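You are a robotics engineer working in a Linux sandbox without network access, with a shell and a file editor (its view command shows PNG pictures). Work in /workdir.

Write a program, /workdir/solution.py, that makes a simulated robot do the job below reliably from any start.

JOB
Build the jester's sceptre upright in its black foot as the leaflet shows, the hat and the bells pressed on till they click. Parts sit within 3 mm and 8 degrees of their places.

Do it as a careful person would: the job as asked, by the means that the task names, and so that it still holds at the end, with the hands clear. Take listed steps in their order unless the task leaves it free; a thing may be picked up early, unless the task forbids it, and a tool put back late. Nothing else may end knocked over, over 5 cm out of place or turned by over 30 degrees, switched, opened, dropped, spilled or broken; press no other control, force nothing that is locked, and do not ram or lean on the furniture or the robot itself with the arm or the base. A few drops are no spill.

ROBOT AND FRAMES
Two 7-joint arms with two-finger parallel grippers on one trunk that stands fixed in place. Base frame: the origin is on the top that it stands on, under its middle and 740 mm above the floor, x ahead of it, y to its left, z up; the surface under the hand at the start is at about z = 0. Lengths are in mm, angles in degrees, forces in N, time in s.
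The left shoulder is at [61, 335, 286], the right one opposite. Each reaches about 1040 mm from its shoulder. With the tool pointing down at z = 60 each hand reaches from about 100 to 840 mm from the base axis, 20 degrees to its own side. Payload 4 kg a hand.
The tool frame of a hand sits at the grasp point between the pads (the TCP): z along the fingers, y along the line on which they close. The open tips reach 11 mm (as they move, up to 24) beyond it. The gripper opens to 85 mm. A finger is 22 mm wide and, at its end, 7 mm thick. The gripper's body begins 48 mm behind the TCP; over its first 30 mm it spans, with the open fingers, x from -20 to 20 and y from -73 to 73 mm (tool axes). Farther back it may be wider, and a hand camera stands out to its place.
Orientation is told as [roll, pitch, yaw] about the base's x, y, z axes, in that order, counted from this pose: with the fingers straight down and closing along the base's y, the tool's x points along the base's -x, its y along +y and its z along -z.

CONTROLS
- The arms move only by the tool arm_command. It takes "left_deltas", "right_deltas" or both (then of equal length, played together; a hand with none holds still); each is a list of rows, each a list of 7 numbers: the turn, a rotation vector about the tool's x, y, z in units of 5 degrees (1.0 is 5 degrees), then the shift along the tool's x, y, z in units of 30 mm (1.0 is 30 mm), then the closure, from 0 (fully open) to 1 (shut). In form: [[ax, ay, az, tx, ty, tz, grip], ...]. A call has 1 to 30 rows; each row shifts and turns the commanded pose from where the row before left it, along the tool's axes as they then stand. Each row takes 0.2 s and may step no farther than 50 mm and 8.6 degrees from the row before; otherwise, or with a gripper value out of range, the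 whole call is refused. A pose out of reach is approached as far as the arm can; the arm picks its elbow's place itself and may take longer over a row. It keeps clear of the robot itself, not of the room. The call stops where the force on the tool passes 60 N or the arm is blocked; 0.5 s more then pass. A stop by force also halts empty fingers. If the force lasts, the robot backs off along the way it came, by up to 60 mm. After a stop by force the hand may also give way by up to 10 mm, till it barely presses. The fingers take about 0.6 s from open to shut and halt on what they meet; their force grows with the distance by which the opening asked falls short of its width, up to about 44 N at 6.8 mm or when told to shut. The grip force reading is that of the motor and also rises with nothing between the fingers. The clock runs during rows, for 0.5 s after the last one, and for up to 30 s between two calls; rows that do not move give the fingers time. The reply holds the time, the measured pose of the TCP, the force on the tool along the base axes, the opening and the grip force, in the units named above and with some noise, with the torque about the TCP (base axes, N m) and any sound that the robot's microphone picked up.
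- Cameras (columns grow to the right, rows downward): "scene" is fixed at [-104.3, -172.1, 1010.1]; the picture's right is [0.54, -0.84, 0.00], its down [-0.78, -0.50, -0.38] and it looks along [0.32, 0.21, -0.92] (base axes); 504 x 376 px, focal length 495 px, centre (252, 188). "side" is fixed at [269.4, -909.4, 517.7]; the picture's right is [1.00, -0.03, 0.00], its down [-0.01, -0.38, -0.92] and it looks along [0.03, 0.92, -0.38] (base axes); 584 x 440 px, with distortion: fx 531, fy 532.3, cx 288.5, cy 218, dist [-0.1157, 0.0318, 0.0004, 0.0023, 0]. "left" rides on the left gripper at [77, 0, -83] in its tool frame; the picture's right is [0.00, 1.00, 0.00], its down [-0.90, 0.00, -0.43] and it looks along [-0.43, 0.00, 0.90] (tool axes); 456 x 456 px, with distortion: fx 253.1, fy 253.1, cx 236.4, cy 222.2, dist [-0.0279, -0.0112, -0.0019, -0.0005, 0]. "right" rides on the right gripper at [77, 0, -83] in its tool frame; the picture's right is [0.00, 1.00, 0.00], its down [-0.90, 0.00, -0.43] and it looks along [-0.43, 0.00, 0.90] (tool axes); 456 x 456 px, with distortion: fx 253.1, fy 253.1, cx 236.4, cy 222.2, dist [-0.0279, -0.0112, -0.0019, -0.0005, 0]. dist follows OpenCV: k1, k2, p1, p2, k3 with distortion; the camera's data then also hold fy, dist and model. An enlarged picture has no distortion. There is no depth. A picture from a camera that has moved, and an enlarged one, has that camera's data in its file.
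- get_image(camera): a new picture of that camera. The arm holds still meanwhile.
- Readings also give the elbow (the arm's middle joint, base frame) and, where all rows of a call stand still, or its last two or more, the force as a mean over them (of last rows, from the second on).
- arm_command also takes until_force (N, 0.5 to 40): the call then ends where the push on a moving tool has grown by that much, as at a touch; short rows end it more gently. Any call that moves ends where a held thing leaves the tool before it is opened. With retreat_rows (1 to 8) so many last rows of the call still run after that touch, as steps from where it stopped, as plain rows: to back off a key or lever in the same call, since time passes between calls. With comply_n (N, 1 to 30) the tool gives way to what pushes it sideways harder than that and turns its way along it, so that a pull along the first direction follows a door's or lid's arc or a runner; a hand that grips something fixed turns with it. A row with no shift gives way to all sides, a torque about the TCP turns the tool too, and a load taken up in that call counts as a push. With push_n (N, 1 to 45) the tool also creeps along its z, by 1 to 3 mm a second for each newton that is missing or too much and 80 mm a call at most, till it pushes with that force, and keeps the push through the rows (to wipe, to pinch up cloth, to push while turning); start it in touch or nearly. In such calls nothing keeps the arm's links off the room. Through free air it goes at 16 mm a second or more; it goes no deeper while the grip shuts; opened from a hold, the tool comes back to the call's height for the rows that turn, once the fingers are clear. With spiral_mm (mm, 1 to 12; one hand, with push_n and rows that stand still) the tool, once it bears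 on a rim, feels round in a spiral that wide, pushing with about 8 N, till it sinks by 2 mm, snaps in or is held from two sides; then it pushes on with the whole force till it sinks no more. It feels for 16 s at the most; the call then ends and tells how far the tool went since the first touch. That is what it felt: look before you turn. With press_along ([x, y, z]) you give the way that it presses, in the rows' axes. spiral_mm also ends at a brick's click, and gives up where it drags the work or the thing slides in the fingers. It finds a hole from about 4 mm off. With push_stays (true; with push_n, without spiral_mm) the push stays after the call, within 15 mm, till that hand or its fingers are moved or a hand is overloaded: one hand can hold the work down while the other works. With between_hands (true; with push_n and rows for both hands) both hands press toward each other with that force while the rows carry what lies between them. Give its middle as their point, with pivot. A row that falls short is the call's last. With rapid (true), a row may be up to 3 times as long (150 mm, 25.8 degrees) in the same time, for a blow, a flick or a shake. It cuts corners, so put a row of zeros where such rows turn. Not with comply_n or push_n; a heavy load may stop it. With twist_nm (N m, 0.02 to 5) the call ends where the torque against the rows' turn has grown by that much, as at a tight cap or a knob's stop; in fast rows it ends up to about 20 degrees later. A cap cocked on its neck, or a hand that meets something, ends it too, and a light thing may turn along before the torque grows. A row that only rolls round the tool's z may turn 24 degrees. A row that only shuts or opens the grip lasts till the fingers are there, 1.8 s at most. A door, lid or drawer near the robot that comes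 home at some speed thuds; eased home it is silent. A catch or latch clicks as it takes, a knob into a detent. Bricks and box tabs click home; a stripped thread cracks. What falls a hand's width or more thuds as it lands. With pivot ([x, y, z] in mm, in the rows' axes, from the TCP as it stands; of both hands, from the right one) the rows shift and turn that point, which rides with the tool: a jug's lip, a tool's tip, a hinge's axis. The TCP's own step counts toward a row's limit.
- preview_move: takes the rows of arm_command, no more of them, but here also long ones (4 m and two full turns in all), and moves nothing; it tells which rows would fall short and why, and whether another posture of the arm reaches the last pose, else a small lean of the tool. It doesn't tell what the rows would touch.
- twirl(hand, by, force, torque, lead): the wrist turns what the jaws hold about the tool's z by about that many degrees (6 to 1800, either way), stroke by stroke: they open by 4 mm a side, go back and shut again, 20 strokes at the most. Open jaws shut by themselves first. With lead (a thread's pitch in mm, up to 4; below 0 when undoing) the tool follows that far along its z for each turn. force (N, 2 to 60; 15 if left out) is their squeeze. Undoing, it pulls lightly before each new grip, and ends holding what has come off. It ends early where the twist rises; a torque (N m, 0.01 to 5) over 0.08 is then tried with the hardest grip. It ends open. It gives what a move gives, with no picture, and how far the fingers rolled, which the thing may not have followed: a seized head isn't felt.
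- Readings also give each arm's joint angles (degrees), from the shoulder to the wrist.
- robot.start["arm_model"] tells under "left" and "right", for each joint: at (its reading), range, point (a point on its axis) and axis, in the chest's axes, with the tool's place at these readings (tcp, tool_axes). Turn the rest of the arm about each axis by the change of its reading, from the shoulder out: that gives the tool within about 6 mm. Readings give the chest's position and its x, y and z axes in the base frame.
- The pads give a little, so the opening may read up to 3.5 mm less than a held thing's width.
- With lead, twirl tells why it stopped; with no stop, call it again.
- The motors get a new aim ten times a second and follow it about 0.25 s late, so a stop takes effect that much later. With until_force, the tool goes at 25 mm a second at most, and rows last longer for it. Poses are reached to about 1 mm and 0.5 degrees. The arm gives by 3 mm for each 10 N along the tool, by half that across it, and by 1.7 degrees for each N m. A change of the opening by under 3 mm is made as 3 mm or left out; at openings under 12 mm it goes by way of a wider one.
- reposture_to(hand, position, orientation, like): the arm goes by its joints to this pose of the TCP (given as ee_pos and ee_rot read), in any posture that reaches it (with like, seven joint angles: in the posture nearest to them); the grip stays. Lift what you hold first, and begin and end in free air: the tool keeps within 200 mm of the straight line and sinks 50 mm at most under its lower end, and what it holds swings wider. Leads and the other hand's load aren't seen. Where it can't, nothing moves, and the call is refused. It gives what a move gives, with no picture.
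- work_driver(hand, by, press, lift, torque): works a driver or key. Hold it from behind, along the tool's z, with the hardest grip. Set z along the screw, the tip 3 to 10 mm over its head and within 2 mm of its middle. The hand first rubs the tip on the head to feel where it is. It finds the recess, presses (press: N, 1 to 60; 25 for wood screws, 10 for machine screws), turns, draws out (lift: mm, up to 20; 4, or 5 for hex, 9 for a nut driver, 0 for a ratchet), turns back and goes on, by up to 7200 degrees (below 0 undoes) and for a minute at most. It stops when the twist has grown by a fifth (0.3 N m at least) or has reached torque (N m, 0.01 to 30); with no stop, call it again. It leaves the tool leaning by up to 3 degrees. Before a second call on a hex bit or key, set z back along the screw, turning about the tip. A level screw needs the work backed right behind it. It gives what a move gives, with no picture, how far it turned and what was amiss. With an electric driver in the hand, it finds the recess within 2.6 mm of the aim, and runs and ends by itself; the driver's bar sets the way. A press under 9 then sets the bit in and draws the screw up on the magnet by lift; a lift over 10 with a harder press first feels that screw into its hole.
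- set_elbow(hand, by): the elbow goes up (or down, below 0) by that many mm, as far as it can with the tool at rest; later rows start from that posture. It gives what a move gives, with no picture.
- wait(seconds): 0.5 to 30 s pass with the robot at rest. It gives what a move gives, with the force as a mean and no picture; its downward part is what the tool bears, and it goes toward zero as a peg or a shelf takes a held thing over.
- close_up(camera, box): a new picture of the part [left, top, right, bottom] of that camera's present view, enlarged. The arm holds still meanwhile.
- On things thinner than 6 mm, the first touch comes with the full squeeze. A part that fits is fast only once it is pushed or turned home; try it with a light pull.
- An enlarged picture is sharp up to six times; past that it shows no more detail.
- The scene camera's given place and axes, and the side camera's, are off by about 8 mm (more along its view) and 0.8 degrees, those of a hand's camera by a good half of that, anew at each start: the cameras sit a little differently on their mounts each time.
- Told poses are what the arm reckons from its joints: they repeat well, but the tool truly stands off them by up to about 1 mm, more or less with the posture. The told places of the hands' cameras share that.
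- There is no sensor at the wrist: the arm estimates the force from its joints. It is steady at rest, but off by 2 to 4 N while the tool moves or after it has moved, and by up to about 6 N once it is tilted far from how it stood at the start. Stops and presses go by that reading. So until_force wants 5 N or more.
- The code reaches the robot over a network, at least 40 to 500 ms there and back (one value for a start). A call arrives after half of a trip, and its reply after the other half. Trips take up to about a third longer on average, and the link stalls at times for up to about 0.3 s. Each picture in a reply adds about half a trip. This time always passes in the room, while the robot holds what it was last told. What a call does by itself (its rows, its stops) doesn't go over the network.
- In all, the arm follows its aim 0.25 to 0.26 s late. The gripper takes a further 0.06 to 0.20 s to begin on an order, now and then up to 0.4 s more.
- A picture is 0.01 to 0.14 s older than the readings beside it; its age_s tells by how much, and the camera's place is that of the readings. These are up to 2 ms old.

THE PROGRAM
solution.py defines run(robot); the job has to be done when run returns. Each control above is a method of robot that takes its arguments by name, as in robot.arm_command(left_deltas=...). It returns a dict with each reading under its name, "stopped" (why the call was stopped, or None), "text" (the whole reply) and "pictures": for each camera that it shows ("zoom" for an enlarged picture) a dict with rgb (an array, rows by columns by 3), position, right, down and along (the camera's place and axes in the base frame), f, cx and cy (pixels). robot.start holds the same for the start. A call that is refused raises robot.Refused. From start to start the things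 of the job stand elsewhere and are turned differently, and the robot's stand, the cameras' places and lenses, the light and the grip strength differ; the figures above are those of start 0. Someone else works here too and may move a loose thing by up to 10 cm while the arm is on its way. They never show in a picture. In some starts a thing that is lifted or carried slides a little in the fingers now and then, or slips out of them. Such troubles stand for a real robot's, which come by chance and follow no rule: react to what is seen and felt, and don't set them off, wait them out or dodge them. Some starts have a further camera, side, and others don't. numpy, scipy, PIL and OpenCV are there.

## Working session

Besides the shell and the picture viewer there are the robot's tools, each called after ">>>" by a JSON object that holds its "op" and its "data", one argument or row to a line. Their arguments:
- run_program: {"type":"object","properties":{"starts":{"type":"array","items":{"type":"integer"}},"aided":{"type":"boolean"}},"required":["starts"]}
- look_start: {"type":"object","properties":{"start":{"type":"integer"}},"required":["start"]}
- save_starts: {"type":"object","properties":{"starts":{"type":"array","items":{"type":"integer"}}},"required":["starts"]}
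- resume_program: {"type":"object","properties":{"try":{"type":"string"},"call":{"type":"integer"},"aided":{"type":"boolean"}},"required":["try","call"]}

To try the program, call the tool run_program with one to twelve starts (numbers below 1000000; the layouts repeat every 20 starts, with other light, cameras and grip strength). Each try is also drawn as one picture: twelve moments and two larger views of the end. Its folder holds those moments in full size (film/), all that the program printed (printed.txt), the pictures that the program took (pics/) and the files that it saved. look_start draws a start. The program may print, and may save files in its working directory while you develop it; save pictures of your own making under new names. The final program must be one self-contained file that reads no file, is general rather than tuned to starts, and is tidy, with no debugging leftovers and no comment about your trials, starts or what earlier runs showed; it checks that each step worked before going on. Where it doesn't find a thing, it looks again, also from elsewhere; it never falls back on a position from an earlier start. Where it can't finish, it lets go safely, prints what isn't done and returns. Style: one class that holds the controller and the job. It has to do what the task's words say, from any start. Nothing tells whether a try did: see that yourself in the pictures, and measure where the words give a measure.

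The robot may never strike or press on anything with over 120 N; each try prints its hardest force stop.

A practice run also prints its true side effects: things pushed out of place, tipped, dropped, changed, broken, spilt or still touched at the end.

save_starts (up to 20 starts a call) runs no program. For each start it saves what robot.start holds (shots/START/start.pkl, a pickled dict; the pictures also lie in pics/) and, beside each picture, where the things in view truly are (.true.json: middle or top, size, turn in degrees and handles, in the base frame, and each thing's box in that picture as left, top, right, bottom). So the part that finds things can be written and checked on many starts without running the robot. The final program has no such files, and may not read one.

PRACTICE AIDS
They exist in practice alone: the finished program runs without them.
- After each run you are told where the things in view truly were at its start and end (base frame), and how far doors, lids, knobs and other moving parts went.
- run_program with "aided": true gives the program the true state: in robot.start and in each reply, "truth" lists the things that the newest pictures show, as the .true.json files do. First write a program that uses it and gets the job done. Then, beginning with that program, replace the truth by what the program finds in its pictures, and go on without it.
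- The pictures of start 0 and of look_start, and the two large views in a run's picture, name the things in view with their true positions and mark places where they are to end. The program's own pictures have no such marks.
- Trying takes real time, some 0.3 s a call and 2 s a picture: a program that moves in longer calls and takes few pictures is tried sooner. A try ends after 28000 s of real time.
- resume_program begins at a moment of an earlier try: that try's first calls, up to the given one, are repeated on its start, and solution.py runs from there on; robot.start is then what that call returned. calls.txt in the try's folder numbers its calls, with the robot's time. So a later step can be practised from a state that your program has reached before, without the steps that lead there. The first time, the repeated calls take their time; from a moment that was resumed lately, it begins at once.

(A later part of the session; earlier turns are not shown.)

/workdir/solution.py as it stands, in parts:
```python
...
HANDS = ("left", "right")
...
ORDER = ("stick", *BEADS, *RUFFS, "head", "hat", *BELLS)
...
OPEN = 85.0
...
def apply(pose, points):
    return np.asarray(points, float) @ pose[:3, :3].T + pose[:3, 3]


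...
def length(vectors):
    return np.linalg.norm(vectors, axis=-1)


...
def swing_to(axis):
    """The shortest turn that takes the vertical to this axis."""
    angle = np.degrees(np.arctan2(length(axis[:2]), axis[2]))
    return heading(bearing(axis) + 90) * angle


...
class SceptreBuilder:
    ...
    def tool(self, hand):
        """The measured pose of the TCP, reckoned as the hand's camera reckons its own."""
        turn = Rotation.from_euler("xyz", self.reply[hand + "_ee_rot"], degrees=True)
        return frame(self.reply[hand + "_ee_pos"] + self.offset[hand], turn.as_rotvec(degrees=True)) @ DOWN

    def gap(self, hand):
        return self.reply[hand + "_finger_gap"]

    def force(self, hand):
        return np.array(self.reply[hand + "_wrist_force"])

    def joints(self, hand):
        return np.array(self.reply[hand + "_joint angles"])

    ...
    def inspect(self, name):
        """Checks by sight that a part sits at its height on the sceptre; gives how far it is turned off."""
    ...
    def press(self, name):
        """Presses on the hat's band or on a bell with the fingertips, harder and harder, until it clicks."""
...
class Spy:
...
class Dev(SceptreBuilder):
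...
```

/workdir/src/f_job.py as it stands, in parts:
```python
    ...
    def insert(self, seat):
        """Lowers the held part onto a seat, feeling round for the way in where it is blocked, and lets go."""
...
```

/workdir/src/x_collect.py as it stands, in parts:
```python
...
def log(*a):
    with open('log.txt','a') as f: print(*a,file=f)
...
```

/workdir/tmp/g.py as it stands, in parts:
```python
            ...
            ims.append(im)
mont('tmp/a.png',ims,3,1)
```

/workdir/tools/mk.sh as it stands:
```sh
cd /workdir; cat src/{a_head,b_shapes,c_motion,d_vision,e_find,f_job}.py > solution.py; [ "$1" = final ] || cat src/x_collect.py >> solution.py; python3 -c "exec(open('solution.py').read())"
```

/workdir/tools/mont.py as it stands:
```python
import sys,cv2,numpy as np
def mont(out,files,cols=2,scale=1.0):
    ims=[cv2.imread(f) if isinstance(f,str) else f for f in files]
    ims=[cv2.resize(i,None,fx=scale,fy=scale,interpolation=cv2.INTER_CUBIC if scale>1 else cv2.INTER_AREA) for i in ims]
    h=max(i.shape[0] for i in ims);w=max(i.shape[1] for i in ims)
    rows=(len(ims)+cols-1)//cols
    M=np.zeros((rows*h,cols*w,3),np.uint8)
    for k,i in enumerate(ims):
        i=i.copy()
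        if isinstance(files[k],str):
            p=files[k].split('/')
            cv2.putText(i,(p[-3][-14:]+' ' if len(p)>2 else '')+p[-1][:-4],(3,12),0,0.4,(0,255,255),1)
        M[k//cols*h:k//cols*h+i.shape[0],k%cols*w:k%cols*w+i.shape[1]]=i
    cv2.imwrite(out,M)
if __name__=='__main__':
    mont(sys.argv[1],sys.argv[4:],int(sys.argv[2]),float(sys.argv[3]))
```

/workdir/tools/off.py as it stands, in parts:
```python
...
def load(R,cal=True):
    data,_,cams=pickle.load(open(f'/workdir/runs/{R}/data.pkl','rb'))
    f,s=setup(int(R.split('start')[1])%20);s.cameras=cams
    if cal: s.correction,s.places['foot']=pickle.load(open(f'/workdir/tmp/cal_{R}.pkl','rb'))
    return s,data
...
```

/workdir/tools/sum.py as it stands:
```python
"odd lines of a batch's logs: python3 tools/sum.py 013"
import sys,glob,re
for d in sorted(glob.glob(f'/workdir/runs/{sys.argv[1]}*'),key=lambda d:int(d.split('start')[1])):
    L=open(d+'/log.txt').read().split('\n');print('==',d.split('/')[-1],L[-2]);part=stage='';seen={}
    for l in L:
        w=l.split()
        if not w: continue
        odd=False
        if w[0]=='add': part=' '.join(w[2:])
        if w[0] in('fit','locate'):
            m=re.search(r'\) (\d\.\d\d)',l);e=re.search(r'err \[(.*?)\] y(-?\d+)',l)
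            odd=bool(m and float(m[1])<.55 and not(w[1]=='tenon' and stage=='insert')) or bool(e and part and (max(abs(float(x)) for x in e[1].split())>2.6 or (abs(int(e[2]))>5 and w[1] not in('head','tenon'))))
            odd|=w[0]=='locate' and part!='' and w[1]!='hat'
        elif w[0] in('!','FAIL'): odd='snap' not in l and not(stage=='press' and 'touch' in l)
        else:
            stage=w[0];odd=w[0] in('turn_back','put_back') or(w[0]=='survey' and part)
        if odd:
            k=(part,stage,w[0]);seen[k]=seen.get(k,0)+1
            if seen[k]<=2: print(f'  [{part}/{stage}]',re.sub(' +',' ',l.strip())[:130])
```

>>> {"op": "run_program", "data": {
  "starts": [26,28,29,31,32,33,35,36,37,38,39,45],
  "aided": true
}}

```text
start 26: the program ran to its end; ended at 801 s after 511 calls; force stops 0; side effects: none; picture: runs/014_start26/film.png
truly, at the start (base frame, mm): striped stick middle [368.0, -185.0, 117.0], turned -90.0 degrees; green bead middle [203.0, 123.0, 19.0], turned 22.0 degrees; yellow bead middle [224.0, 176.0, 19.0], turned -176.0 degrees; red bead middle [265.0, -58.0, 19.0], turned 166.0 degrees; large lilac ruff middle [358.0, 140.0, 23.0], turned -90.0 degrees; small pink ruff middle [348.0, 230.0, 23.0], turned -90.0 degrees; jester head middle [348.0, 3.0, 30.0], turned 88.0 degrees; jester hat middle [338.0, -85.0, 36.0], turned -90.0 degrees; gold bell middle [219.0, -109.0, 19.0], turned 38.0 degrees; gold bell middle [293.0, -139.0, 19.0], turned 178.0 degrees; gold bell middle [209.0, -149.0, 19.0], turned 95.0 degrees; teal painting t-shirt middle [520.0, -464.0, 36.0], its own corners (two of the hem, then the upper outer ends) [[599.0, -460.0, 5.0], [527.0, -468.0, 5.0], [471.0, -366.0, 5.0], [575.0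, -541.0, 5.0]], the middle of its top edge [436.0, -441.0, 9.0], 20% lying open; shirt basket middle [523.0, -455.0, 45.0], turned 90.0 degrees; sceptre leaflet middle [549.0, -6.0, 133.0], turned -87.0 degrees; sceptre work board middle [293.0, 30.0, 18.0], turned -90.0 degrees; iron foot middle [248.0, 30.0, 26.0], turned -90.0 degrees
truly, at the end (base frame, mm): striped stick middle [248.0, 30.0, 123.0], turned -90.0 degrees; green bead middle [248.0, 30.0, 119.0], turned 32.0 degrees; yellow bead middle [248.0, 30.0, 134.0], turned -171.0 degrees; red bead middle [248.0, 30.0, 150.0], turned 172.0 degrees; large lilac ruff middle [248.0, 30.0, 162.0], turned -90.0 degrees; small pink ruff middle [248.0, 30.0, 169.0], turned -90.0 degrees; jester head middle [248.0, 30.0, 191.0], turned -90.0 degrees; jester hat middle [248.0, 30.0, 236.0], turned -90.0 degrees; gold bell middle [248.0, 30.0, 263.0], turned 39.0 degrees; gold bell middle [248.0, 70.0, 258.0], turned 178.0 degrees; gold bell middle [248.0, -10.0, 258.0], turned 95.0 degrees; folded teal t-shirt middle [263.0, -505.0, 31.0], turned -89.0 degrees; red tape gun middle [137.0, -736.0, 29.0], turned 10.0 degrees; folded teal t-shirt middle [273.0, -501.0, 10.0], turned -91.0 degrees; teal painting t-shirt middle [520.0, -464.0, 36.0], its own corners (two of the hem, then the upper outer ends) [[599.0, -460.0, 5.0], [527.0, -468.0, 5.0], [471.0, -366.0, 5.0], [575.0, -541.0, 5.0]], the middle of its top edge [436.0, -441.0, 9.0], 20% lying open; brown carton left top flap middle [228.0, -910.0, 8.0], turned to 0.0 degrees (shut 90.0, open 0.0)
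truly, parts that move: brown carton left top flap turns from 90 (shut) to 0 (open) degrees: 0 at the start, 0 to 0 on the way, 0 at the end
The sceptre is built.

start 28: the program ran to its end; ended at 621 s after 507 calls; force stops 0; side effects: none; picture: runs/014_start28/film.png
truly, at the start (base frame, mm): striped stick middle [368.0, -185.0, 117.0], turned -90.0 degrees; green bead middle [223.0, 156.0, 19.0], turned 31.0 degrees; yellow bead middle [302.0, 109.0, 19.0], turned 80.0 degrees; red bead middle [291.0, 167.0, 19.0], turned -90.0 degrees; large lilac ruff middle [358.0, 140.0, 23.0], turned -90.0 degrees; small pink ruff middle [348.0, 230.0, 23.0], turned -90.0 degrees; jester head middle [358.0, 30.0, 30.0], turned -90.0 degrees; jester hat middle [338.0, -85.0, 36.0], turned -90.0 degrees; gold bell middle [296.0, -138.0, 19.0], turned -21.0 degrees; gold bell middle [280.0, -177.0, 19.0], turned -9.0 degrees; gold bell middle [208.0, -126.0, 19.0], turned -178.0 degrees; sceptre leaflet middle [559.0, 61.0, 133.0], turned -94.0 degrees; teal painting t-shirt middle [520.0, -464.0, 36.0], its own corners (two of the hem, then the upper outer ends) [[599.0, -460.0, 5.0], [527.0, -468.0, 5.0], [471.0, -366.0, 5.0], [575.0, -541.0, 5.0]], the middle of its top edge [436.0, -441.0, 9.0], 20% lying open; shirt basket middle [523.0, -455.0, 45.0], turned 90.0 degrees; sceptre work board middle [293.0, 30.0, 18.0], turned -90.0 degrees; iron foot middle [248.0, 30.0, 26.0], turned -90.0 degrees
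truly, at the end (base frame, mm): striped stick middle [248.0, 30.0, 123.0], turned -90.0 degrees; green bead middle [248.0, 30.0, 119.0], turned 32.0 degrees; yellow bead middle [249.0, 30.0, 134.0], turned 77.0 degrees; red bead middle [248.0, 30.0, 150.0], turned -96.0 degrees; large lilac ruff middle [248.0, 30.0, 162.0], turned -90.0 degrees; small pink ruff middle [248.0, 31.0, 169.0], turned -90.0 degrees; jester head middle [248.0, 31.0, 191.0], turned -88.0 degrees; jester hat middle [248.0, 30.0, 236.0], turned -90.0 degrees; gold bell middle [248.0, -10.0, 258.0], turned -19.0 degrees; gold bell middle [248.0, 70.0, 258.0], turned -9.0 degrees; gold bell middle [248.0, 30.0, 263.0], turned -177.0 degrees; folded teal t-shirt middle [263.0, -505.0, 31.0], turned -89.0 degrees; red tape gun middle [137.0, -736.0, 29.0], turned 10.0 degrees; folded teal t-shirt middle [273.0, -501.0, 10.0], turned -91.0 degrees; teal painting t-shirt middle [520.0, -464.0, 36.0], its own corners (two of the hem, then the upper outer ends) [[599.0, -460.0, 5.0], [527.0, -468.0, 5.0], [471.0, -366.0, 5.0], [575.0, -541.0, 5.0]], the middle of its top edge [436.0, -441.0, 9.0], 20% lying open; brown carton left top flap middle [228.0, -910.0, 8.0], turned to 0.0 degrees (shut 90.0, open 0.0)
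truly, parts that move: brown carton left top flap turns from 90 (shut) to 0 (open) degrees: 0 at the start, 0 to 0 on the way, 0 at the end
The sceptre is built.

start 29: the program ran to its end; ended at 906 s after 563 calls; force stops 0; side effects: none; picture: runs/014_start29/film.png
truly, at the start (base frame, mm): striped stick middle [418.0, -285.0, 117.0], turned -90.0 degrees; green bead middle [351.0, 12.0, 19.0], turned 173.0 degrees; yellow bead middle [294.0, -172.0, 19.0], turned -177.0 degrees; red bead middle [271.0, -234.0, 19.0], turned -155.0 degrees; large lilac ruff middle [408.0, 40.0, 23.0], turned -90.0 degrees; small pink ruff middle [398.0, 130.0, 23.0], turned -90.0 degrees; jester head middle [394.0, -45.0, 30.0], turned -166.0 degrees; jester hat middle [415.0, -220.0, 23.0], turned -16.0 degrees; gold bell middle [365.0, -144.0, 19.0], turned -9.0 degrees; gold bell middle [337.0, -218.0, 19.0], turned -18.0 degrees; gold bell middle [298.0, -275.0, 19.0], turned -90.0 degrees; teal painting t-shirt middle [570.0, -564.0, 36.0], its own corners (two of the hem, then the upper outer ends) [[649.0, -559.0, 5.0], [577.0, -568.0, 5.0], [521.0, -466.0, 5.0], [625.0, -641.0, 5.0]], the middle of its top edge [486.0, -541.0, 9.0], 20% lying open; shirt basket middle [573.0, -555.0, 45.0], turned 90.0 degrees; sceptre leaflet middle [621.0, -63.0, 133.0], turned -86.0 degrees; folded teal t-shirt middle [313.0, -605.0, 31.0], turned -89.0 degrees; folded teal t-shirt middle [323.0, -601.0, 10.0], turned -91.0 degrees
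truly, at the end (base frame, mm): striped stick middle [298.0, -70.0, 123.0], turned -90.0 degrees; green bead middle [298.0, -70.0, 119.0], turned -178.0 degrees; yellow bead middle [298.0, -69.0, 134.0], turned -178.0 degrees; red bead middle [298.0, -70.0, 150.0], turned -164.0 degrees; large lilac ruff middle [298.0, -69.0, 162.0], turned -89.0 degrees; small pink ruff middle [298.0, -70.0, 169.0], turned -90.0 degrees; jester head middle [298.0, -70.0, 191.0], turned -89.0 degrees; jester hat middle [298.0, -70.0, 237.0], turned -90.0 degrees; gold bell middle [298.0, -110.0, 259.0], turned -24.0 degrees; gold bell middle [298.0, -30.0, 259.0], turned -18.0 degrees; gold bell middle [298.0, -70.0, 264.0], turned -91.0 degrees; folded teal t-shirt middle [313.0, -605.0, 31.0], turned -89.0 degrees; folded teal t-shirt middle [323.0, -601.0, 10.0], turned -91.0 degrees; red tape gun middle [187.0, -836.0, 29.0], turned 10.0 degrees; teal painting t-shirt middle [570.0, -564.0, 36.0], its own corners (two of the hem, then the upper outer ends) [[649.0, -559.0, 5.0], [577.0, -568.0, 5.0], [521.0, -466.0, 5.0], [625.0, -641.0, 5.0]], the middle of its top edge [486.0, -541.0, 9.0], 20% lying open
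Trouble: the pink ruff sits askew in the fingers
The sceptre is built.

start 31: the program ran to its end; ended at 719 s after 530 calls; force stops 0; side effects: none; picture: runs/014_start31/film.png
truly, at the start (base frame, mm): striped stick middle [368.0, -285.0, 117.0], turned -90.0 degrees; green bead middle [259.0, 117.0, 19.0], turned 14.0 degrees; yellow bead middle [210.0, 83.0, 19.0], turned -88.0 degrees; red bead middle [291.0, 67.0, 19.0], turned -90.0 degrees; large lilac ruff middle [358.0, 40.0, 23.0], turned -90.0 degrees; small pink ruff middle [348.0, 130.0, 23.0], turned -90.0 degrees; jester head middle [359.0, -38.0, 30.0], turned 52.0 degrees; jester hat middle [338.0, -185.0, 36.0], turned -90.0 degrees; gold bell middle [281.0, -215.0, 19.0], turned -118.0 degrees; gold bell middle [221.0, -210.0, 19.0], turned -59.0 degrees; gold bell middle [262.0, -149.0, 19.0], turned -28.0 degrees; sceptre leaflet middle [566.0, -158.0, 133.0], turned -87.0 degrees; teal painting t-shirt middle [520.0, -564.0, 36.0], its own corners (two of the hem, then the upper outer ends) [[599.0, -560.0, 5.0], [527.0, -568.0, 5.0], [471.0, -466.0, 5.0], [575.0, -641.0, 5.0]], the middle of its top edge [436.0, -541.0, 9.0], 20% lying open; shirt basket middle [523.0, -555.0, 45.0], turned 90.0 degrees; folded teal t-shirt middle [263.0, -605.0, 31.0], turned -89.0 degrees; folded teal t-shirt middle [273.0, -601.0, 10.0], turned -91.0 degrees
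truly, at the end (base frame, mm): striped stick middle [248.0, -70.0, 123.0], turned -90.0 degrees; green bead middle [248.0, -70.0, 119.0], turned 10.0 degrees; yellow bead middle [248.0, -70.0, 134.0], turned -95.0 degrees; red bead middle [247.0, -70.0, 150.0], turned -94.0 degrees; large lilac ruff middle [247.0, -70.0, 162.0], turned -91.0 degrees; small pink ruff middle [248.0, -70.0, 169.0], turned -91.0 degrees; jester head middle [248.0, -70.0, 191.0], turned -89.0 degrees; jester hat middle [248.0, -70.0, 236.0], turned -90.0 degrees; gold bell middle [248.0, -70.0, 263.0], turned -118.0 degrees; gold bell middle [248.0, -110.0, 258.0], turned -58.0 degrees; gold bell middle [248.0, -30.0, 258.0], turned -42.0 degrees; folded teal t-shirt middle [263.0, -605.0, 31.0], turned -89.0 degrees; folded teal t-shirt middle [273.0, -601.0, 10.0], turned -91.0 degrees; red tape gun middle [137.0, -836.0, 29.0], turned 10.0 degrees; teal painting t-shirt middle [520.0, -564.0, 36.0], its own corners (two of the hem, then the upper outer ends) [[599.0, -560.0, 5.0], [527.0, -568.0, 5.0], [471.0, -466.0, 5.0], [575.0, -641.0, 5.0]], the middle of its top edge [436.0, -541.0, 9.0], 20% lying open; shirt basket middle [523.0, -555.0, 45.0], turned 90.0 degrees
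The sceptre is built.

start 32: the program ran to its end; ended at 821 s after 573 calls; force stops 0; side effects: none; picture: runs/014_start32/film.png
truly, at the start (base frame, mm): striped stick middle [318.0, -235.0, 117.0], turned -90.0 degrees; green bead middle [154.0, 88.0, 19.0], turned -117.0 degrees; yellow bead middle [224.0, 68.0, 19.0], turned 154.0 degrees; red bead middle [176.0, 170.0, 19.0], turned 54.0 degrees; large lilac ruff middle [308.0, 90.0, 23.0], turned -90.0 degrees; small pink ruff middle [298.0, 180.0, 23.0], turned -90.0 degrees; jester head middle [308.0, -20.0, 30.0], turned -90.0 degrees; jester hat middle [276.0, -203.0, 23.0], turned 81.0 degrees; gold bell middle [163.0, -132.0, 19.0], turned -76.0 degrees; gold bell middle [198.0, -106.0, 19.0], turned 114.0 degrees; gold bell middle [155.0, -200.0, 19.0], turned 47.0 degrees; sceptre leaflet middle [519.0, 12.0, 133.0], turned -94.0 degrees; teal painting t-shirt middle [470.0, -514.0, 36.0], its own corners (two of the hem, then the upper outer ends) [[549.0, -510.0, 5.0], [477.0, -518.0, 5.0], [421.0, -416.0, 5.0], [525.0, -591.0, 5.0]], the middle of its top edge [386.0, -491.0, 9.0], 20% lying open; shirt basket middle [473.0, -505.0, 45.0], turned 90.0 degrees; sceptre work board middle [243.0, -20.0, 18.0], turned -90.0 degrees; iron foot middle [198.0, -20.0, 26.0], turned -90.0 degrees
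truly, at the end (base frame, mm): striped stick middle [198.0, -20.0, 123.0], turned -90.0 degrees; green bead middle [198.0, -20.0, 119.0], turned -124.0 degrees; yellow bead middle [198.0, -19.0, 134.0], turned 158.0 degrees; red bead middle [198.0, -19.0, 150.0], turned 54.0 degrees; large lilac ruff middle [199.0, -20.0, 162.0], turned -90.0 degrees; small pink ruff middle [198.0, -20.0, 169.0], turned -90.0 degrees; jester head middle [198.0, -20.0, 191.0], turned -89.0 degrees; jester hat middle [199.0, -19.0, 237.0], turned -89.0 degrees; gold bell middle [198.0, 21.0, 259.0], turned -100.0 degrees; gold bell middle [199.0, -19.0, 264.0], turned 115.0 degrees; gold bell middle [199.0, -59.0, 259.0], turned 49.0 degrees; folded teal t-shirt middle [213.0, -555.0, 31.0], turned -89.0 degrees; folded teal t-shirt middle [223.0, -551.0, 10.0], turned -91.0 degrees; red tape gun middle [87.0, -786.0, 29.0], turned 10.0 degrees; teal painting t-shirt middle [470.0, -514.0, 36.0], its own corners (two of the hem, then the upper outer ends) [[549.0, -510.0, 5.0], [477.0, -518.0, 5.0], [421.0, -416.0, 5.0], [525.0, -591.0, 5.0]], the middle of its top edge [386.0, -491.0, 9.0], 20% lying open; shirt basket middle [473.0, -505.0, 45.0], turned 90.0 degrees
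Trouble: the fingers missed the bell 2
The sceptre is built.

start 33: the program ran to its end; ended at 741 s after 559 calls; force stops 0; side effects: none; picture: runs/014_start33/film.png
truly, at the start (base frame, mm): striped stick middle [418.0, -285.0, 117.0], turned -90.0 degrees; green bead middle [281.0, 54.0, 19.0], turned -126.0 degrees; yellow bead middle [321.0, 111.0, 19.0], turned 155.0 degrees; red bead middle [341.0, 67.0, 19.0], turned -90.0 degrees; large lilac ruff middle [408.0, 40.0, 23.0], turned -90.0 degrees; small pink ruff middle [398.0, 130.0, 23.0], turned -90.0 degrees; jester head middle [432.0, -40.0, 30.0], turned 101.0 degrees; jester hat middle [350.0, -187.0, 23.0], turned -108.0 degrees; gold bell middle [330.0, -276.0, 19.0], turned 89.0 degrees; gold bell middle [279.0, -171.0, 19.0], turned -61.0 degrees; gold bell middle [273.0, -278.0, 19.0], turned 57.0 degrees; teal painting t-shirt middle [570.0, -564.0, 36.0], its own corners (two of the hem, then the upper outer ends) [[649.0, -560.0, 5.0], [577.0, -568.0, 5.0], [521.0, -466.0, 5.0], [625.0, -641.0, 5.0]], the middle of its top edge [486.0, -541.0, 9.0], 20% lying open; shirt basket middle [573.0, -555.0, 45.0], turned 90.0 degrees; sceptre leaflet middle [606.0, -17.0, 133.0], turned -95.0 degrees; folded teal t-shirt middle [313.0, -605.0, 31.0], turned -89.0 degrees; folded teal t-shirt middle [323.0, -601.0, 10.0], turned -91.0 degrees
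truly, at the end (base frame, mm): striped stick middle [298.0, -70.0, 123.0], turned -90.0 degrees; green bead middle [298.0, -70.0, 119.0], turned -136.0 degrees; yellow bead middle [298.0, -70.0, 134.0], turned 152.0 degrees; red bead middle [298.0, -69.0, 150.0], turned -89.0 degrees; large lilac ruff middle [298.0, -70.0, 162.0], turned -46.0 degrees; small pink ruff middle [298.0, -70.0, 169.0], turned -89.0 degrees; jester head middle [298.0, -70.0, 191.0], turned -89.0 degrees; jester hat middle [298.0, -70.0, 236.0], turned -91.0 degrees; gold bell middle [297.0, -110.0, 258.0], turned 87.0 degrees; gold bell middle [298.0, -30.0, 258.0], turned -60.0 degrees; gold bell middle [298.0, -70.0, 263.0], turned 57.0 degrees; folded teal t-shirt middle [313.0, -605.0, 31.0], turned -89.0 degrees; folded teal t-shirt middle [323.0, -601.0, 10.0], turned -91.0 degrees; red tape gun middle [187.0, -836.0, 29.0], turned 10.0 degrees; teal painting t-shirt middle [570.0, -564.0, 36.0], its own corners (two of the hem, then the upper outer ends) [[649.0, -560.0, 5.0], [577.0, -568.0, 5.0], [521.0, -466.0, 5.0], [625.0, -641.0, 5.0]], the middle of its top edge [486.0, -541.0, 9.0], 20% lying open
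The sceptre is built.

start 35: the program ran to its end; ended at 855 s after 589 calls; force stops 0; side effects: none; picture: runs/014_start35/film.png
truly, at the start (base frame, mm): striped stick middle [418.0, -335.0, 117.0], turned -90.0 degrees; green bead middle [381.0, -71.0, 19.0], turned -8.0 degrees; yellow bead middle [315.0, 71.0, 19.0], turned -36.0 degrees; red bead middle [341.0, 17.0, 19.0], turned -90.0 degrees; large lilac ruff middle [408.0, -10.0, 23.0], turned -90.0 degrees; small pink ruff middle [398.0, 80.0, 23.0], turned -90.0 degrees; jester head middle [408.0, -120.0, 30.0], turned -90.0 degrees; jester hat middle [427.0, -213.0, 23.0], turned 34.0 degrees; gold bell middle [255.0, -299.0, 19.0], turned 57.0 degrees; gold bell middle [340.0, -264.0, 19.0], turned -77.0 degrees; gold bell middle [305.0, -303.0, 19.0], turned 26.0 degrees; teal painting t-shirt middle [570.0, -614.0, 36.0], its own corners (two of the hem, then the upper outer ends) [[649.0, -609.0, 5.0], [577.0, -618.0, 5.0], [521.0, -516.0, 5.0], [625.0, -691.0, 5.0]], the middle of its top edge [486.0, -591.0, 9.0], 20% lying open; shirt basket middle [573.0, -605.0, 45.0], turned 90.0 degrees; folded teal t-shirt middle [313.0, -655.0, 31.0], turned -89.0 degrees; folded teal t-shirt middle [323.0, -651.0, 10.0], turned -91.0 degrees; sceptre leaflet middle [617.0, -122.0, 133.0], turned -86.0 degrees
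truly, at the end (base frame, mm): striped stick middle [298.0, -119.0, 123.0], turned -90.0 degrees; green bead middle [298.0, -120.0, 119.0], turned -25.0 degrees; yellow bead middle [298.0, -120.0, 134.0], turned -30.0 degrees; red bead middle [298.0, -119.0, 150.0], turned -86.0 degrees; large lilac ruff middle [298.0, -119.0, 162.0], turned -90.0 degrees; small pink ruff middle [299.0, -119.0, 169.0], turned -90.0 degrees; jester head middle [298.0, -120.0, 191.0], turned -89.0 degrees; jester hat middle [298.0, -119.0, 236.0], turned -90.0 degrees; gold bell middle [298.0, -79.0, 258.0], turned 57.0 degrees; gold bell middle [298.0, -119.0, 263.0], turned -76.0 degrees; gold bell middle [298.0, -159.0, 258.0], turned 26.0 degrees; folded teal t-shirt middle [313.0, -655.0, 31.0], turned -89.0 degrees; folded teal t-shirt middle [323.0, -651.0, 10.0], turned -91.0 degrees; red tape gun middle [187.0, -886.0, 29.0], turned 10.0 degrees; teal painting t-shirt middle [570.0, -614.0, 36.0], its own corners (two of the hem, then the upper outer ends) [[649.0, -609.0, 5.0], [577.0, -618.0, 5.0], [521.0, -516.0, 5.0], [625.0, -691.0, 5.0]], the middle of its top edge [486.0, -591.0, 9.0], 20% lying open; shirt basket middle [573.0, -605.0, 45.0], turned 90.0 degrees
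Trouble: the bell 3 did not click
The sceptre is built.

start 36: the program ran to its end; ended at 824 s after 529 calls; force stops 0; side effects: none; picture: runs/014_start36/film.png
truly, at the start (base frame, mm): striped stick middle [418.0, -285.0, 117.0], turned -90.0 degrees; green bead middle [263.0, 37.0, 19.0], turned -55.0 degrees; yellow bead middle [275.0, 127.0, 19.0], turned 14.0 degrees; red bead middle [344.0, 39.0, 19.0], turned -55.0 degrees; large lilac ruff middle [408.0, 40.0, 23.0], turned -90.0 degrees; small pink ruff middle [398.0, 130.0, 23.0], turned -90.0 degrees; jester head middle [408.0, -70.0, 30.0], turned -90.0 degrees; jester hat middle [381.0, -157.0, 23.0], turned -86.0 degrees; gold bell middle [286.0, -218.0, 19.0], turned 25.0 degrees; gold bell middle [344.0, -205.0, 19.0], turned -115.0 degrees; gold bell middle [253.0, -277.0, 19.0], turned 17.0 degrees; sceptre leaflet middle [632.0, -109.0, 133.0], turned -90.0 degrees; sceptre work board middle [343.0, -70.0, 18.0], turned -90.0 degrees; iron foot middle [298.0, -70.0, 26.0], turned -90.0 degrees
truly, at the end (base frame, mm): striped stick middle [298.0, -70.0, 123.0], turned -90.0 degrees; green bead middle [298.0, -70.0, 119.0], turned -54.0 degrees; yellow bead middle [298.0, -70.0, 134.0], turned 20.0 degrees; red bead middle [298.0, -69.0, 150.0], turned -55.0 degrees; large lilac ruff middle [298.0, -69.0, 162.0], turned -90.0 degrees; small pink ruff middle [299.0, -70.0, 169.0], turned -89.0 degrees; jester head middle [298.0, -70.0, 191.0], turned -89.0 degrees; jester hat middle [298.0, -70.0, 236.0], turned -90.0 degrees; gold bell middle [298.0, -110.0, 258.0], turned 27.0 degrees; gold bell middle [298.0, -70.0, 263.0], turned -115.0 degrees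; gold bell middle [298.0, -30.0, 258.0], turned 16.0 degrees; folded teal t-shirt middle [313.0, -605.0, 31.0], turned -89.0 degrees; folded teal t-shirt middle [323.0, -601.0, 10.0], turned -91.0 degrees; red tape gun middle [187.0, -836.0, 29.0], turned 10.0 degrees; teal painting t-shirt middle [570.0, -564.0, 36.0], its own corners (two of the hem, then the upper outer ends) [[649.0, -559.0, 5.0], [577.0, -568.0, 5.0], [521.0, -466.0, 5.0], [625.0, -641.0, 5.0]], the middle of its top edge [486.0, -541.0, 9.0], 20% lying open
The sceptre is built.

start 37: the program ran to its end; ended at 713 s after 554 calls; force stops 0; side effects: none; picture: runs/014_start37/film.png
truly, at the start (base frame, mm): striped stick middle [418.0, -235.0, 117.0], turned -90.0 degrees; green bead middle [391.0, 10.0, 19.0], turned 85.0 degrees; yellow bead middle [288.0, 150.0, 19.0], turned -90.0 degrees; red bead middle [341.0, 117.0, 19.0], turned -90.0 degrees; large lilac ruff middle [408.0, 90.0, 23.0], turned -90.0 degrees; small pink ruff middle [398.0, 180.0, 23.0], turned -90.0 degrees; jester head middle [421.0, -54.0, 30.0], turned 31.0 degrees; jester hat middle [419.0, -142.0, 23.0], turned -7.0 degrees; gold bell middle [279.0, 189.0, 19.0], turned 127.0 degrees; gold bell middle [378.0, -220.0, 19.0], turned 103.0 degrees; gold bell middle [341.0, -104.0, 19.0], turned 62.0 degrees; sceptre leaflet middle [606.0, -69.0, 133.0], turned -93.0 degrees; iron foot middle [298.0, -20.0, 26.0], turned -90.0 degrees; sceptre work board middle [343.0, -20.0, 18.0], turned -90.0 degrees; teal painting t-shirt middle [570.0, -514.0, 36.0], its own corners (two of the hem, then the upper outer ends) [[649.0, -509.0, 5.0], [577.0, -518.0, 5.0], [521.0, -416.0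, 5.0], [625.0, -591.0, 5.0]], the middle of its top edge [486.0, -491.0, 9.0], 20% lying open; shirt basket middle [573.0, -505.0, 45.0], turned 90.0 degrees
truly, at the end (base frame, mm): striped stick middle [298.0, -20.0, 123.0], turned -90.0 degrees; green bead middle [299.0, -20.0, 119.0], turned 87.0 degrees; yellow bead middle [298.0, -20.0, 134.0], turned -83.0 degrees; red bead middle [298.0, -19.0, 150.0], turned -87.0 degrees; large lilac ruff middle [299.0, -19.0, 162.0], turned -90.0 degrees; small pink ruff middle [299.0, -19.0, 169.0], turned -90.0 degrees; jester head middle [299.0, -19.0, 191.0], turned -90.0 degrees; jester hat middle [298.0, -20.0, 237.0], turned -90.0 degrees; gold bell middle [298.0, -60.0, 259.0], turned 113.0 degrees; gold bell middle [298.0, -20.0, 264.0], turned 104.0 degrees; gold bell middle [298.0, 20.0, 259.0], turned 61.0 degrees; folded teal t-shirt middle [313.0, -555.0, 31.0], turned -89.0 degrees; folded teal t-shirt middle [323.0, -551.0, 10.0], turned -91.0 degrees; red tape gun middle [187.0, -786.0, 29.0], turned 10.0 degrees
The sceptre is built.

start 38: the program ran to its end; ended at 786 s after 524 calls; force stops 0; side effects: none; picture: runs/014_start38/film.png
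truly, at the start (base frame, mm): striped stick middle [418.0, -385.0, 117.0], turned -90.0 degrees; green bead middle [338.0, -292.0, 19.0], turned -66.0 degrees; yellow bead middle [312.0, 19.0, 19.0], turned 125.0 degrees; red bead middle [263.0, 5.0, 19.0], turned 24.0 degrees; large lilac ruff middle [408.0, -60.0, 23.0], turned -90.0 degrees; small pink ruff middle [398.0, 30.0, 23.0], turned -90.0 degrees; jester head middle [272.0, -270.0, 30.0], turned -81.0 degrees; jester hat middle [334.0, -378.0, 23.0], turned 112.0 degrees; gold bell middle [433.0, -283.0, 19.0], turned 74.0 degrees; gold bell middle [377.0, -115.0, 19.0], turned -41.0 degrees; gold bell middle [259.0, -371.0, 19.0], turned -171.0 degrees; teal painting t-shirt middle [570.0, -664.0, 36.0], its own corners (two of the hem, then the upper outer ends) [[649.0, -660.0, 5.0], [577.0, -668.0, 5.0], [521.0, -566.0, 5.0], [625.0, -741.0, 5.0]], the middle of its top edge [486.0, -641.0, 9.0], 20% lying open; shirt basket middle [573.0, -655.0, 45.0], turned 90.0 degrees; folded teal t-shirt middle [313.0, -705.0, 31.0], turned -89.0 degrees; folded teal t-shirt middle [323.0, -701.0, 10.0], turned -91.0 degrees; sceptre leaflet middle [621.0, -233.0, 133.0], turned -89.0 degrees
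truly, at the end (base frame, mm): striped stick middle [298.0, -170.0, 123.0], turned -90.0 degrees; green bead middle [298.0, -169.0, 119.0], turned -66.0 degrees; yellow bead middle [298.0, -170.0, 134.0], turned 123.0 degrees; red bead middle [298.0, -170.0, 150.0], turned 24.0 degrees; large lilac ruff middle [298.0, -170.0, 162.0], turned -90.0 degrees; small pink ruff middle [298.0, -169.0, 169.0], turned -90.0 degrees; jester head middle [298.0, -169.0, 191.0], turned -89.0 degrees; jester hat middle [298.0, -169.0, 237.0], turned -90.0 degrees; gold bell middle [298.0, -129.0, 259.0], turned 74.0 degrees; gold bell middle [297.0, -209.0, 259.0], turned 17.0 degrees; gold bell middle [298.0, -169.0, 264.0], turned -171.0 degrees; folded teal t-shirt middle [313.0, -705.0, 31.0], turned -89.0 degrees; folded teal t-shirt middle [323.0, -701.0, 10.0], turned -91.0 degrees; teal painting t-shirt middle [570.0, -664.0, 36.0], its own corners (two of the hem, then the upper outer ends) [[649.0, -660.0, 5.0], [577.0, -668.0, 5.0], [521.0, -566.0, 5.0], [625.0, -741.0, 5.0]], the middle of its top edge [486.0, -641.0, 9.0], 20% lying open; red tape gun middle [187.0, -936.0, 29.0], turned 10.0 degrees; shirt basket middle [573.0, -655.0, 45.0], turned 90.0 degrees
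The sceptre is built.

start 39: the program ran to its end; ended at 728 s after 551 calls; force stops 0; side effects: none; picture: runs/014_start39/film.png
truly, at the start (base frame, mm): striped stick middle [418.0, -335.0, 117.0], turned -90.0 degrees; green bead middle [268.0, 66.0, 19.0], turned -162.0 degrees; yellow bead middle [403.0, -193.0, 19.0], turned -112.0 degrees; red bead middle [341.0, 17.0, 19.0], turned -90.0 degrees; large lilac ruff middle [408.0, -10.0, 23.0], turned -90.0 degrees; small pink ruff middle [398.0, 80.0, 23.0], turned -90.0 degrees; jester head middle [396.0, -131.0, 30.0], turned -2.0 degrees; jester hat middle [409.0, -261.0, 23.0], turned -10.0 degrees; gold bell middle [353.0, -40.0, 19.0], turned 143.0 degrees; gold bell middle [253.0, -197.0, 19.0], turned -142.0 degrees; gold bell middle [352.0, -330.0, 19.0], turned 117.0 degrees; sceptre leaflet middle [629.0, -101.0, 133.0], turned -90.0 degrees; sceptre work board middle [343.0, -120.0, 18.0], turned -90.0 degrees; iron foot middle [298.0, -120.0, 26.0], turned -90.0 degrees; teal painting t-shirt middle [570.0, -614.0, 36.0], its own corners (two of the hem, then the upper outer ends) [[649.0, -609.0, 5.0], [577.0, -618.0, 5.0], [521.0, -516.0, 5.0], [625.0, -691.0, 5.0]], the middle of its top edge [486.0, -591.0, 9.0], 20% lying open; shirt basket middle [573.0, -605.0, 45.0], turned 90.0 degrees
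truly, at the end (base frame, mm): striped stick middle [298.0, -120.0, 123.0], turned -90.0 degrees; green bead middle [297.0, -120.0, 119.0], turned -157.0 degrees; yellow bead middle [297.0, -120.0, 134.0], turned -117.0 degrees; red bead middle [298.0, -119.0, 150.0], turned -85.0 degrees; large lilac ruff middle [298.0, -120.0, 162.0], turned -90.0 degrees; small pink ruff middle [298.0, -119.0, 169.0], turned -90.0 degrees; jester head middle [298.0, -119.0, 191.0], turned -90.0 degrees; jester hat middle [298.0, -120.0, 237.0], turned -90.0 degrees; gold bell middle [298.0, -160.0, 259.0], turned 173.0 degrees; gold bell middle [298.0, -80.0, 259.0], turned -126.0 degrees; gold bell middle [298.0, -120.0, 264.0], turned 117.0 degrees; folded teal t-shirt middle [313.0, -655.0, 31.0], turned -89.0 degrees; folded teal t-shirt middle [323.0, -651.0, 10.0], turned -91.0 degrees; red tape gun middle [187.0, -886.0, 29.0], turned 10.0 degrees; teal painting t-shirt middle [570.0, -614.0, 36.0], its own corners (two of the hem, then the upper outer ends) [[649.0, -609.0, 5.0], [577.0, -618.0, 5.0], [521.0, -516.0, 5.0], [625.0, -691.0, 5.0]], the middle of its top edge [486.0, -591.0, 9.0], 20% lying open; shirt basket middle [573.0, -605.0, 45.0], turned 90.0 degrees
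The sceptre is built.

start 45: the program ran to its end; ended at 733 s after 527 calls; force stops 0; side effects: none; picture: runs/014_start45/film.png
truly, at the start (base frame, mm): striped stick middle [418.0, -335.0, 117.0], turned -90.0 degrees; green bead middle [356.0, -322.0, 19.0], turned 20.0 degrees; yellow bead middle [269.0, 84.0, 19.0], turned -46.0 degrees; red bead middle [309.0, 34.0, 19.0], turned 115.0 degrees; large lilac ruff middle [408.0, -10.0, 23.0], turned -90.0 degrees; small pink ruff middle [398.0, 80.0, 23.0], turned -90.0 degrees; jester head middle [431.0, -127.0, 30.0], turned 59.0 degrees; jester hat middle [388.0, -235.0, 36.0], turned -90.0 degrees; gold bell middle [269.0, -226.0, 19.0], turned -112.0 degrees; gold bell middle [429.0, -199.0, 19.0], turned 8.0 degrees; gold bell middle [267.0, -29.0, 19.0], turned -162.0 degrees; sceptre leaflet middle [609.0, -167.0, 133.0], turned -87.0 degrees; teal painting t-shirt middle [570.0, -614.0, 36.0], its own corners (two of the hem, then the upper outer ends) [[649.0, -609.0, 5.0], [577.0, -618.0, 5.0], [521.0, -516.0, 5.0], [625.0, -691.0, 5.0]], the middle of its top edge [486.0, -591.0, 9.0], 20% lying open; shirt basket middle [573.0, -605.0, 45.0], turned 90.0 degrees; sceptre work board middle [343.0, -120.0, 18.0], turned -90.0 degrees; iron foot middle [298.0, -120.0, 26.0], turned -90.0 degrees
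truly, at the end (base frame, mm): striped stick middle [298.0, -120.0, 123.0], turned -90.0 degrees; green bead middle [298.0, -120.0, 119.0], turned 26.0 degrees; yellow bead middle [298.0, -119.0, 134.0], turned -38.0 degrees; red bead middle [298.0, -119.0, 150.0], turned 123.0 degrees; large lilac ruff middle [299.0, -120.0, 162.0], turned -90.0 degrees; small pink ruff middle [299.0, -120.0, 169.0], turned -89.0 degrees; jester head middle [299.0, -119.0, 191.0], turned -89.0 degrees; jester hat middle [298.0, -120.0, 236.0], turned -89.0 degrees; gold bell middle [297.0, -80.0, 258.0], turned -112.0 degrees; gold bell middle [298.0, -120.0, 263.0], turned 9.0 degrees; gold bell middle [299.0, -160.0, 258.0], turned -178.0 degrees; folded teal t-shirt middle [313.0, -655.0, 31.0], turned -89.0 degrees; folded teal t-shirt middle [323.0, -651.0, 10.0], turned -91.0 degrees; red tape gun middle [187.0, -886.0, 29.0], turned 10.0 degrees; teal painting t-shirt middle [570.0, -614.0, 36.0], its own corners (two of the hem, then the upper outer ends) [[649.0, -609.0, 5.0], [577.0, -618.0, 5.0], [521.0, -516.0, 5.0], [625.0, -691.0, 5.0]], the middle of its top edge [486.0, -591.0, 9.0], 20% lying open; shirt basket middle [573.0, -605.0, 45.0], turned 90.0 degrees
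The sceptre is built.
```

```bash
cd /workdir && python3 tools/sum.py 014
```

```text
== 014_start26 real 1067 cpu 45
== 014_start28 real 866 cpu 46
== 014_start29 real 1173 cpu 51
  [yellow bead/park] locate red bead 32 (268.8,-235.3,11.0 y0.0 t0.0) err [-2.2 -1.3 -0. ] y0 T0
  [pink ruff/insert] fit pink ruff 64 (296.7,-70.8,245.4 y16.6 t0.6) 0.17 err [ 0.6 -2.8 1.9] y-5 T2
  [pink ruff/insert] FAIL add #262 the pink ruff sits askew in the fingers
  [pink ruff/put_back] put_back #262
  [head/measure_sceptre] fit tip 78 (298.3,-70.8,21.0 y0.0 t0.6) 0.53 err [ 0.3 -0.8 -0. ] y0 T0
  [hat/turn_back] turn_back #384 hat -59.9
== 014_start31 real 1002 cpu 47
  [stick/insert] fit handle 19 (248.8,-69.8,62.2 y-0.1 t0.3) 0.89 err [ 0.8 0.2 -0.8] y-9 T0
== 014_start32 real 1114 cpu 50
  [hat/turn_back] turn_back #350 hat 43.3
  [bell 2/grip] FAIL add #444 the fingers missed the bell 2
  [bell 2/put_back] put_back #444
  [bell 2/survey] survey #447 left ['bell 2']
  [bell 2/survey] locate bell 2 102 (201.4,-201.4,11.0 y0.0 t0.0) err [ 0.4 -1.4 -0.5] y0 T0
== 014_start33 real 1046 cpu 49
  [hat/turn_back] turn_back #350 hat 65.4
== 014_start35 real 1243 cpu 50
  [hat/examine] locate bell 2 77 (254.9,-299.2,11.0 y0.0 t0.0) err [-0.1 -0.2 -0.5] y0 T0
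  [hat/examine] fit hat 78 (415.7,-192.4,33.3 y116.5 t113.4) 0.75 err [0.6 0.5 0.5] y-8 T113
  [hat/examine] fit hat 79 (415.6,-192.1,33.3 y116.5 t113.4) 0.73 err [0.5 0.8 0.5] y-8 T113
  [hat/grip] fit hat 80 (416.5,-194.8,93.3 y117.1 t113.5) 0.77 err [0.7 1.3 0.5] y-8 T113
  [hat/turn_back] turn_back #339 hat -61.3
  [bell 2/inspect] fit bell 2 106 (299.4,-77.3,250.2 y0.0 t0.0) 0.82 err [ 0.4 2.7 -1.3] y0 T0
  [bell 3/inspect] FAIL add #557 the bell 3 did not click
  [bell 3/put_back] put_back #557
== 014_start36 real 1142 cpu 48
  [hat/turn_back] turn_back #336 hat 67.6
== 014_start37 real 984 cpu 51
  [hat/turn_back] turn_back #351 hat -56.9
  [bell 2/examine] fit bell 2 100 (341.9,-104.7,11.0 y0.0 t0.0) 0.00 err [-70.1 20.3 -0.5] y0 T0
  [bell 2/examine] locate bell 2 101 (413.0,-127.0,11.0 y0.0 t0.0) err [ 1. -2. -0.5] y0 T0
== 014_start38 real 1038 cpu 49
  [hat/turn_back] turn_back #352 hat -59.8
== 014_start39 real 1019 cpu 50
  [hat/examine] locate bell 2 77 (253.0,-196.5,11.0 y0.0 t0.0) err [-0. 0.5 -0.5] y0 T0
  [hat/turn_back] turn_back #335 hat -70.0
  [hat/turn_back] turn_back #352 hat -5.4
== 014_start45 real 1018 cpu 46
  [stick/insert] fit handle 19 (297.8,-119.4,60.9 y0.2 t0.3) 0.88 err [ 0.8 -0.4 -0.1] y6 T0
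```

```bash
cd /workdir; sed -n '/^ add #.*bell 3/,$p' runs/014_start35/log.txt | cut -c1-130; python3 - <<'E'
import glob,re
for d in sorted(glob.glob('/workdir/runs/01[34]*')):
    o=[];p=None
    for l in open(d+'/log.txt'):
        m=re.match(r'\s+press #(\d+)',l)
        if m:p=int(m[1])
        if l.startswith(' add'):p=None
        m=re.match(r'\s+! (\d+).*snap',l)
        if m:o.append(int(m[1])-p if p else 'mount')
    print(d[-2:],o,end='; ')
E
cat > tmp/w.py <<'E'
"python3 tmp/w.py cols scale run:idx,idx run:idx"
import pickle,sys,cv2,numpy as np
sys.path.insert(0,'tools')
from mont import mont
ims=[]
for a in sys.argv[3:]:
    R,idx=a.split(':');n,s=R.split('_');data=pickle.load(open(f'runs/{n}_start{s}/data.pkl','rb'))[0]
    for i in map(int,idx.split(',')):
        im=data[i][2].rgb[...,::-1].astype(np.float32);im=np.clip(im*min(2,230/np.percentile(im,99)),0,255).astype(np.uint8)
        im=cv2.resize(im,(456,456));cv2.putText(im,f"{R} {i} {data[i][0]} {data[i][1]}",(3,16),0,.6,(0,255,255),1);ims.append(im)
mont('tmp/a.png',ims,int(sys.argv[1]),float(sys.argv[2]))
E
python3 tmp/w.py 4 0.6 014_29:62,64 014_35:115,116,117,118,119 014_29:65
```

```text
 add #488 bell 3
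  examine #489 left bell 3 (305.0,-302.2,37.4 y-90.0 t180.0)
    fit bell 3 109 (306.3,-301.1,10.9 y0.0 t0.0) 1.00 err [ 1.3  1.9 -0.6] y0 T0
    fit bell 3 110 (306.1,-301.0,10.9 y0.0 t0.0) 0.91 err [ 1.1  2.  -0.6] y0 T0
  grip #499 bell 3  left 20 0 [678. -69.  37.   0.   0.  90.]
    fit bell 3 111 (306.4,-300.9,71.5 y0.0 t0.1) 0.80 err [1.4 2.1 0. ] y-0 T0
  measure_sceptre #509 left bell 3 (299.2,-157.9,276.3 y-119.7 t179.8)
    fit hat 112 (299.3,-118.5,211.2 y-0.0 t0.2) 0.64 err [1.3 1.5 0.2] y-0 T0
  insert #512 (299.2,-158.4,250.3 y0.0 t0.0)
    fit bell 3 113 (299.7,-157.9,276.4 y0.1 t0.4) 0.86 err [ 0.7  1.1 -0.1] y0 T0
    fit bell 3 114 (299.6,-157.7,263.2 y0.1 t0.5) 0.86 err [0.6 1.3 0.7] y0 T0
    fit bell 3 115 (299.7,-158.6,252.0 y0.1 t0.3) 0.90 err [0.7 1.4 0.5] y-0 T0
  let_go #521 (299.2,-158.4,250.3 y0.0 t0.0) 3.7 (299.6,-158.6,252.0 y0.0 t0.3) 16.8
  inspect #523 bell 3
    fit bell 3 116 (299.0,-157.9,251.6 y-0.0 t0.1) 0.80 err [1.  2.1 0.1] y-0 T0
  press #524 bell 3
  inspect #556 bell 3
    fit bell 3 117 (298.5,-157.7,252.0 y-0.0 t0.1) 0.74 err [0.5 1.3 0.5] y-0 T0
FAIL add #557 the bell 3 did not click
  put_back #557
 add #557 bell 3
  inspect #557 bell 3
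    fit bell 3 118 (298.5,-157.8,252.0 y-0.0 t0.1) 0.78 err [0.5 1.2 0.5] y-0 T0
  press #558 bell 3
   ! 584 arm_command heard: snap
  inspect #585 bell 3
    fit bell 3 119 (298.5,-157.9,251.3 y-0.0 t0.0) 0.75 err [0.5 1.1 0.8] y-0 T0
  park #586 left
real 1243 cpu 50
20 [9, 12, 16, 26]; 21 [9, 8, 15, 9]; 22 [10, 15, 11, 11]; 23 [14, 14, 15, 9]; 24 [9, 10, 11, 10]; 27 [8, 11, 14, 26]; 30 [6, 15, 16, 13]; 34 [15, 17, 11, 14]; 26 [15, 9, 10, 17]; 28 [13, 12, 16, 14]; 29 [5, 13, 15, 12]; 31 [15, 16, 13, 17]; 32 [11, 18, 15, 27]; 33 [14, 16, 18, 22]; 35 [15, 12, 19, 26]; 36 [16, 18, 12, 23]; 37 [11, 17, 19, 11]; 38 [5, 13, 13, 13]; 39 [10, 16, 12, 15]; 45 [15, 13, 17, 17]; 
```

View /workdir/tmp/a.png

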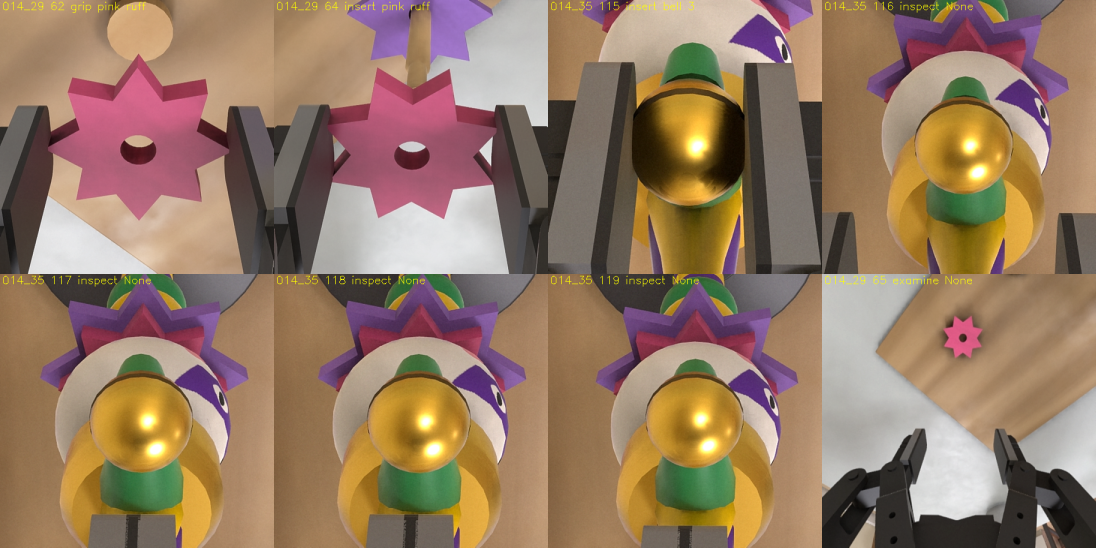

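```bash
cd /workdir && cat > tools/resume.py <<'E'
"python3 tools/resume.py 014_35 PICTURE_INDEX < code : dev solution.py that restores the state kept with that picture and runs the code (s = builder)"
import sys,pickle,base64,os,textwrap
os.system('bash /workdir/tools/mk.sh')
n,st=sys.argv[1].split('_');data,_,cams=pickle.load(open(f'/workdir/runs/{n}_start{st}/data.pkl','rb'));d=data[int(sys.argv[2])]
start=pickle.load(open(f'/workdir/shots/{int(st)%20}/start.pkl','rb'))
blob=base64.b64encode(pickle.dumps((start['arm_model'],d[4],d[5],d[2].camera,d[1],d[6])))
open('/workdir/solution.py','a').write(f'''
def run(robot):
    import base64
    arms,places,corr,hand,held,grasp=pickle.loads(base64.b64decode({blob!r}))
    r=Spy(robot);r.start=dict(r.wait(seconds=.5));r.start['arm_model']=arms;r.start['pictures']={{h:r.get_image(camera=h)['pictures'][h] for h in HANDS}}
    s=Dev(r);s.data=[];s.places=places;s.correction=corr;s.calibrated=set(HANDS);s.at_work=hand;s.board=apply(places['foot'],(45,0,-11));t=time.time()
    s.built=[n for n in ORDER if n in places and n!=held and length((places[n]-places['foot'])[:2,3])<48];s.finished=list(s.built)
    for h in HANDS: s.closure[h]=float(np.clip(1-s.gap(h)/OPEN,0,1))
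    if held: s.held=SimpleNamespace(name=held,hand=hand,turn=0,origin=places[held],grasp=grasp);s.closure[hand]=1.
    try:
{textwrap.indent(sys.stdin.read()," "*8)}
    finally:
        pickle.dump((s.data,None,s.cameras),open('data.pkl','wb'));log('real',round(time.time()-t))
''')
E
python3 tools/resume.py 014_35 116 <<'E'
note=s.note
def n2(rep):
    note(rep);log('   T',s.tool(hand)[:3,3].round(1),'aim',s.aim[hand][:3,3].round(1),swing_to(-s.tool(hand)[:3,2])[:2].round(1),s.force(hand),rep['stopped'])
s.note=n2
s.press('bell 3');s.inspect('bell 3');log(s.joints(hand))
E
sed -n 521,527p runs/014_start35/calls.txt
```

```text
521 771.4 s close_up
522 772.9 s arm_command
523 774.7 s arm_command
524 774.9 s close_up
525 776.6 s arm_command
526 777.0 s preview_move
527 778.3 s arm_command
```

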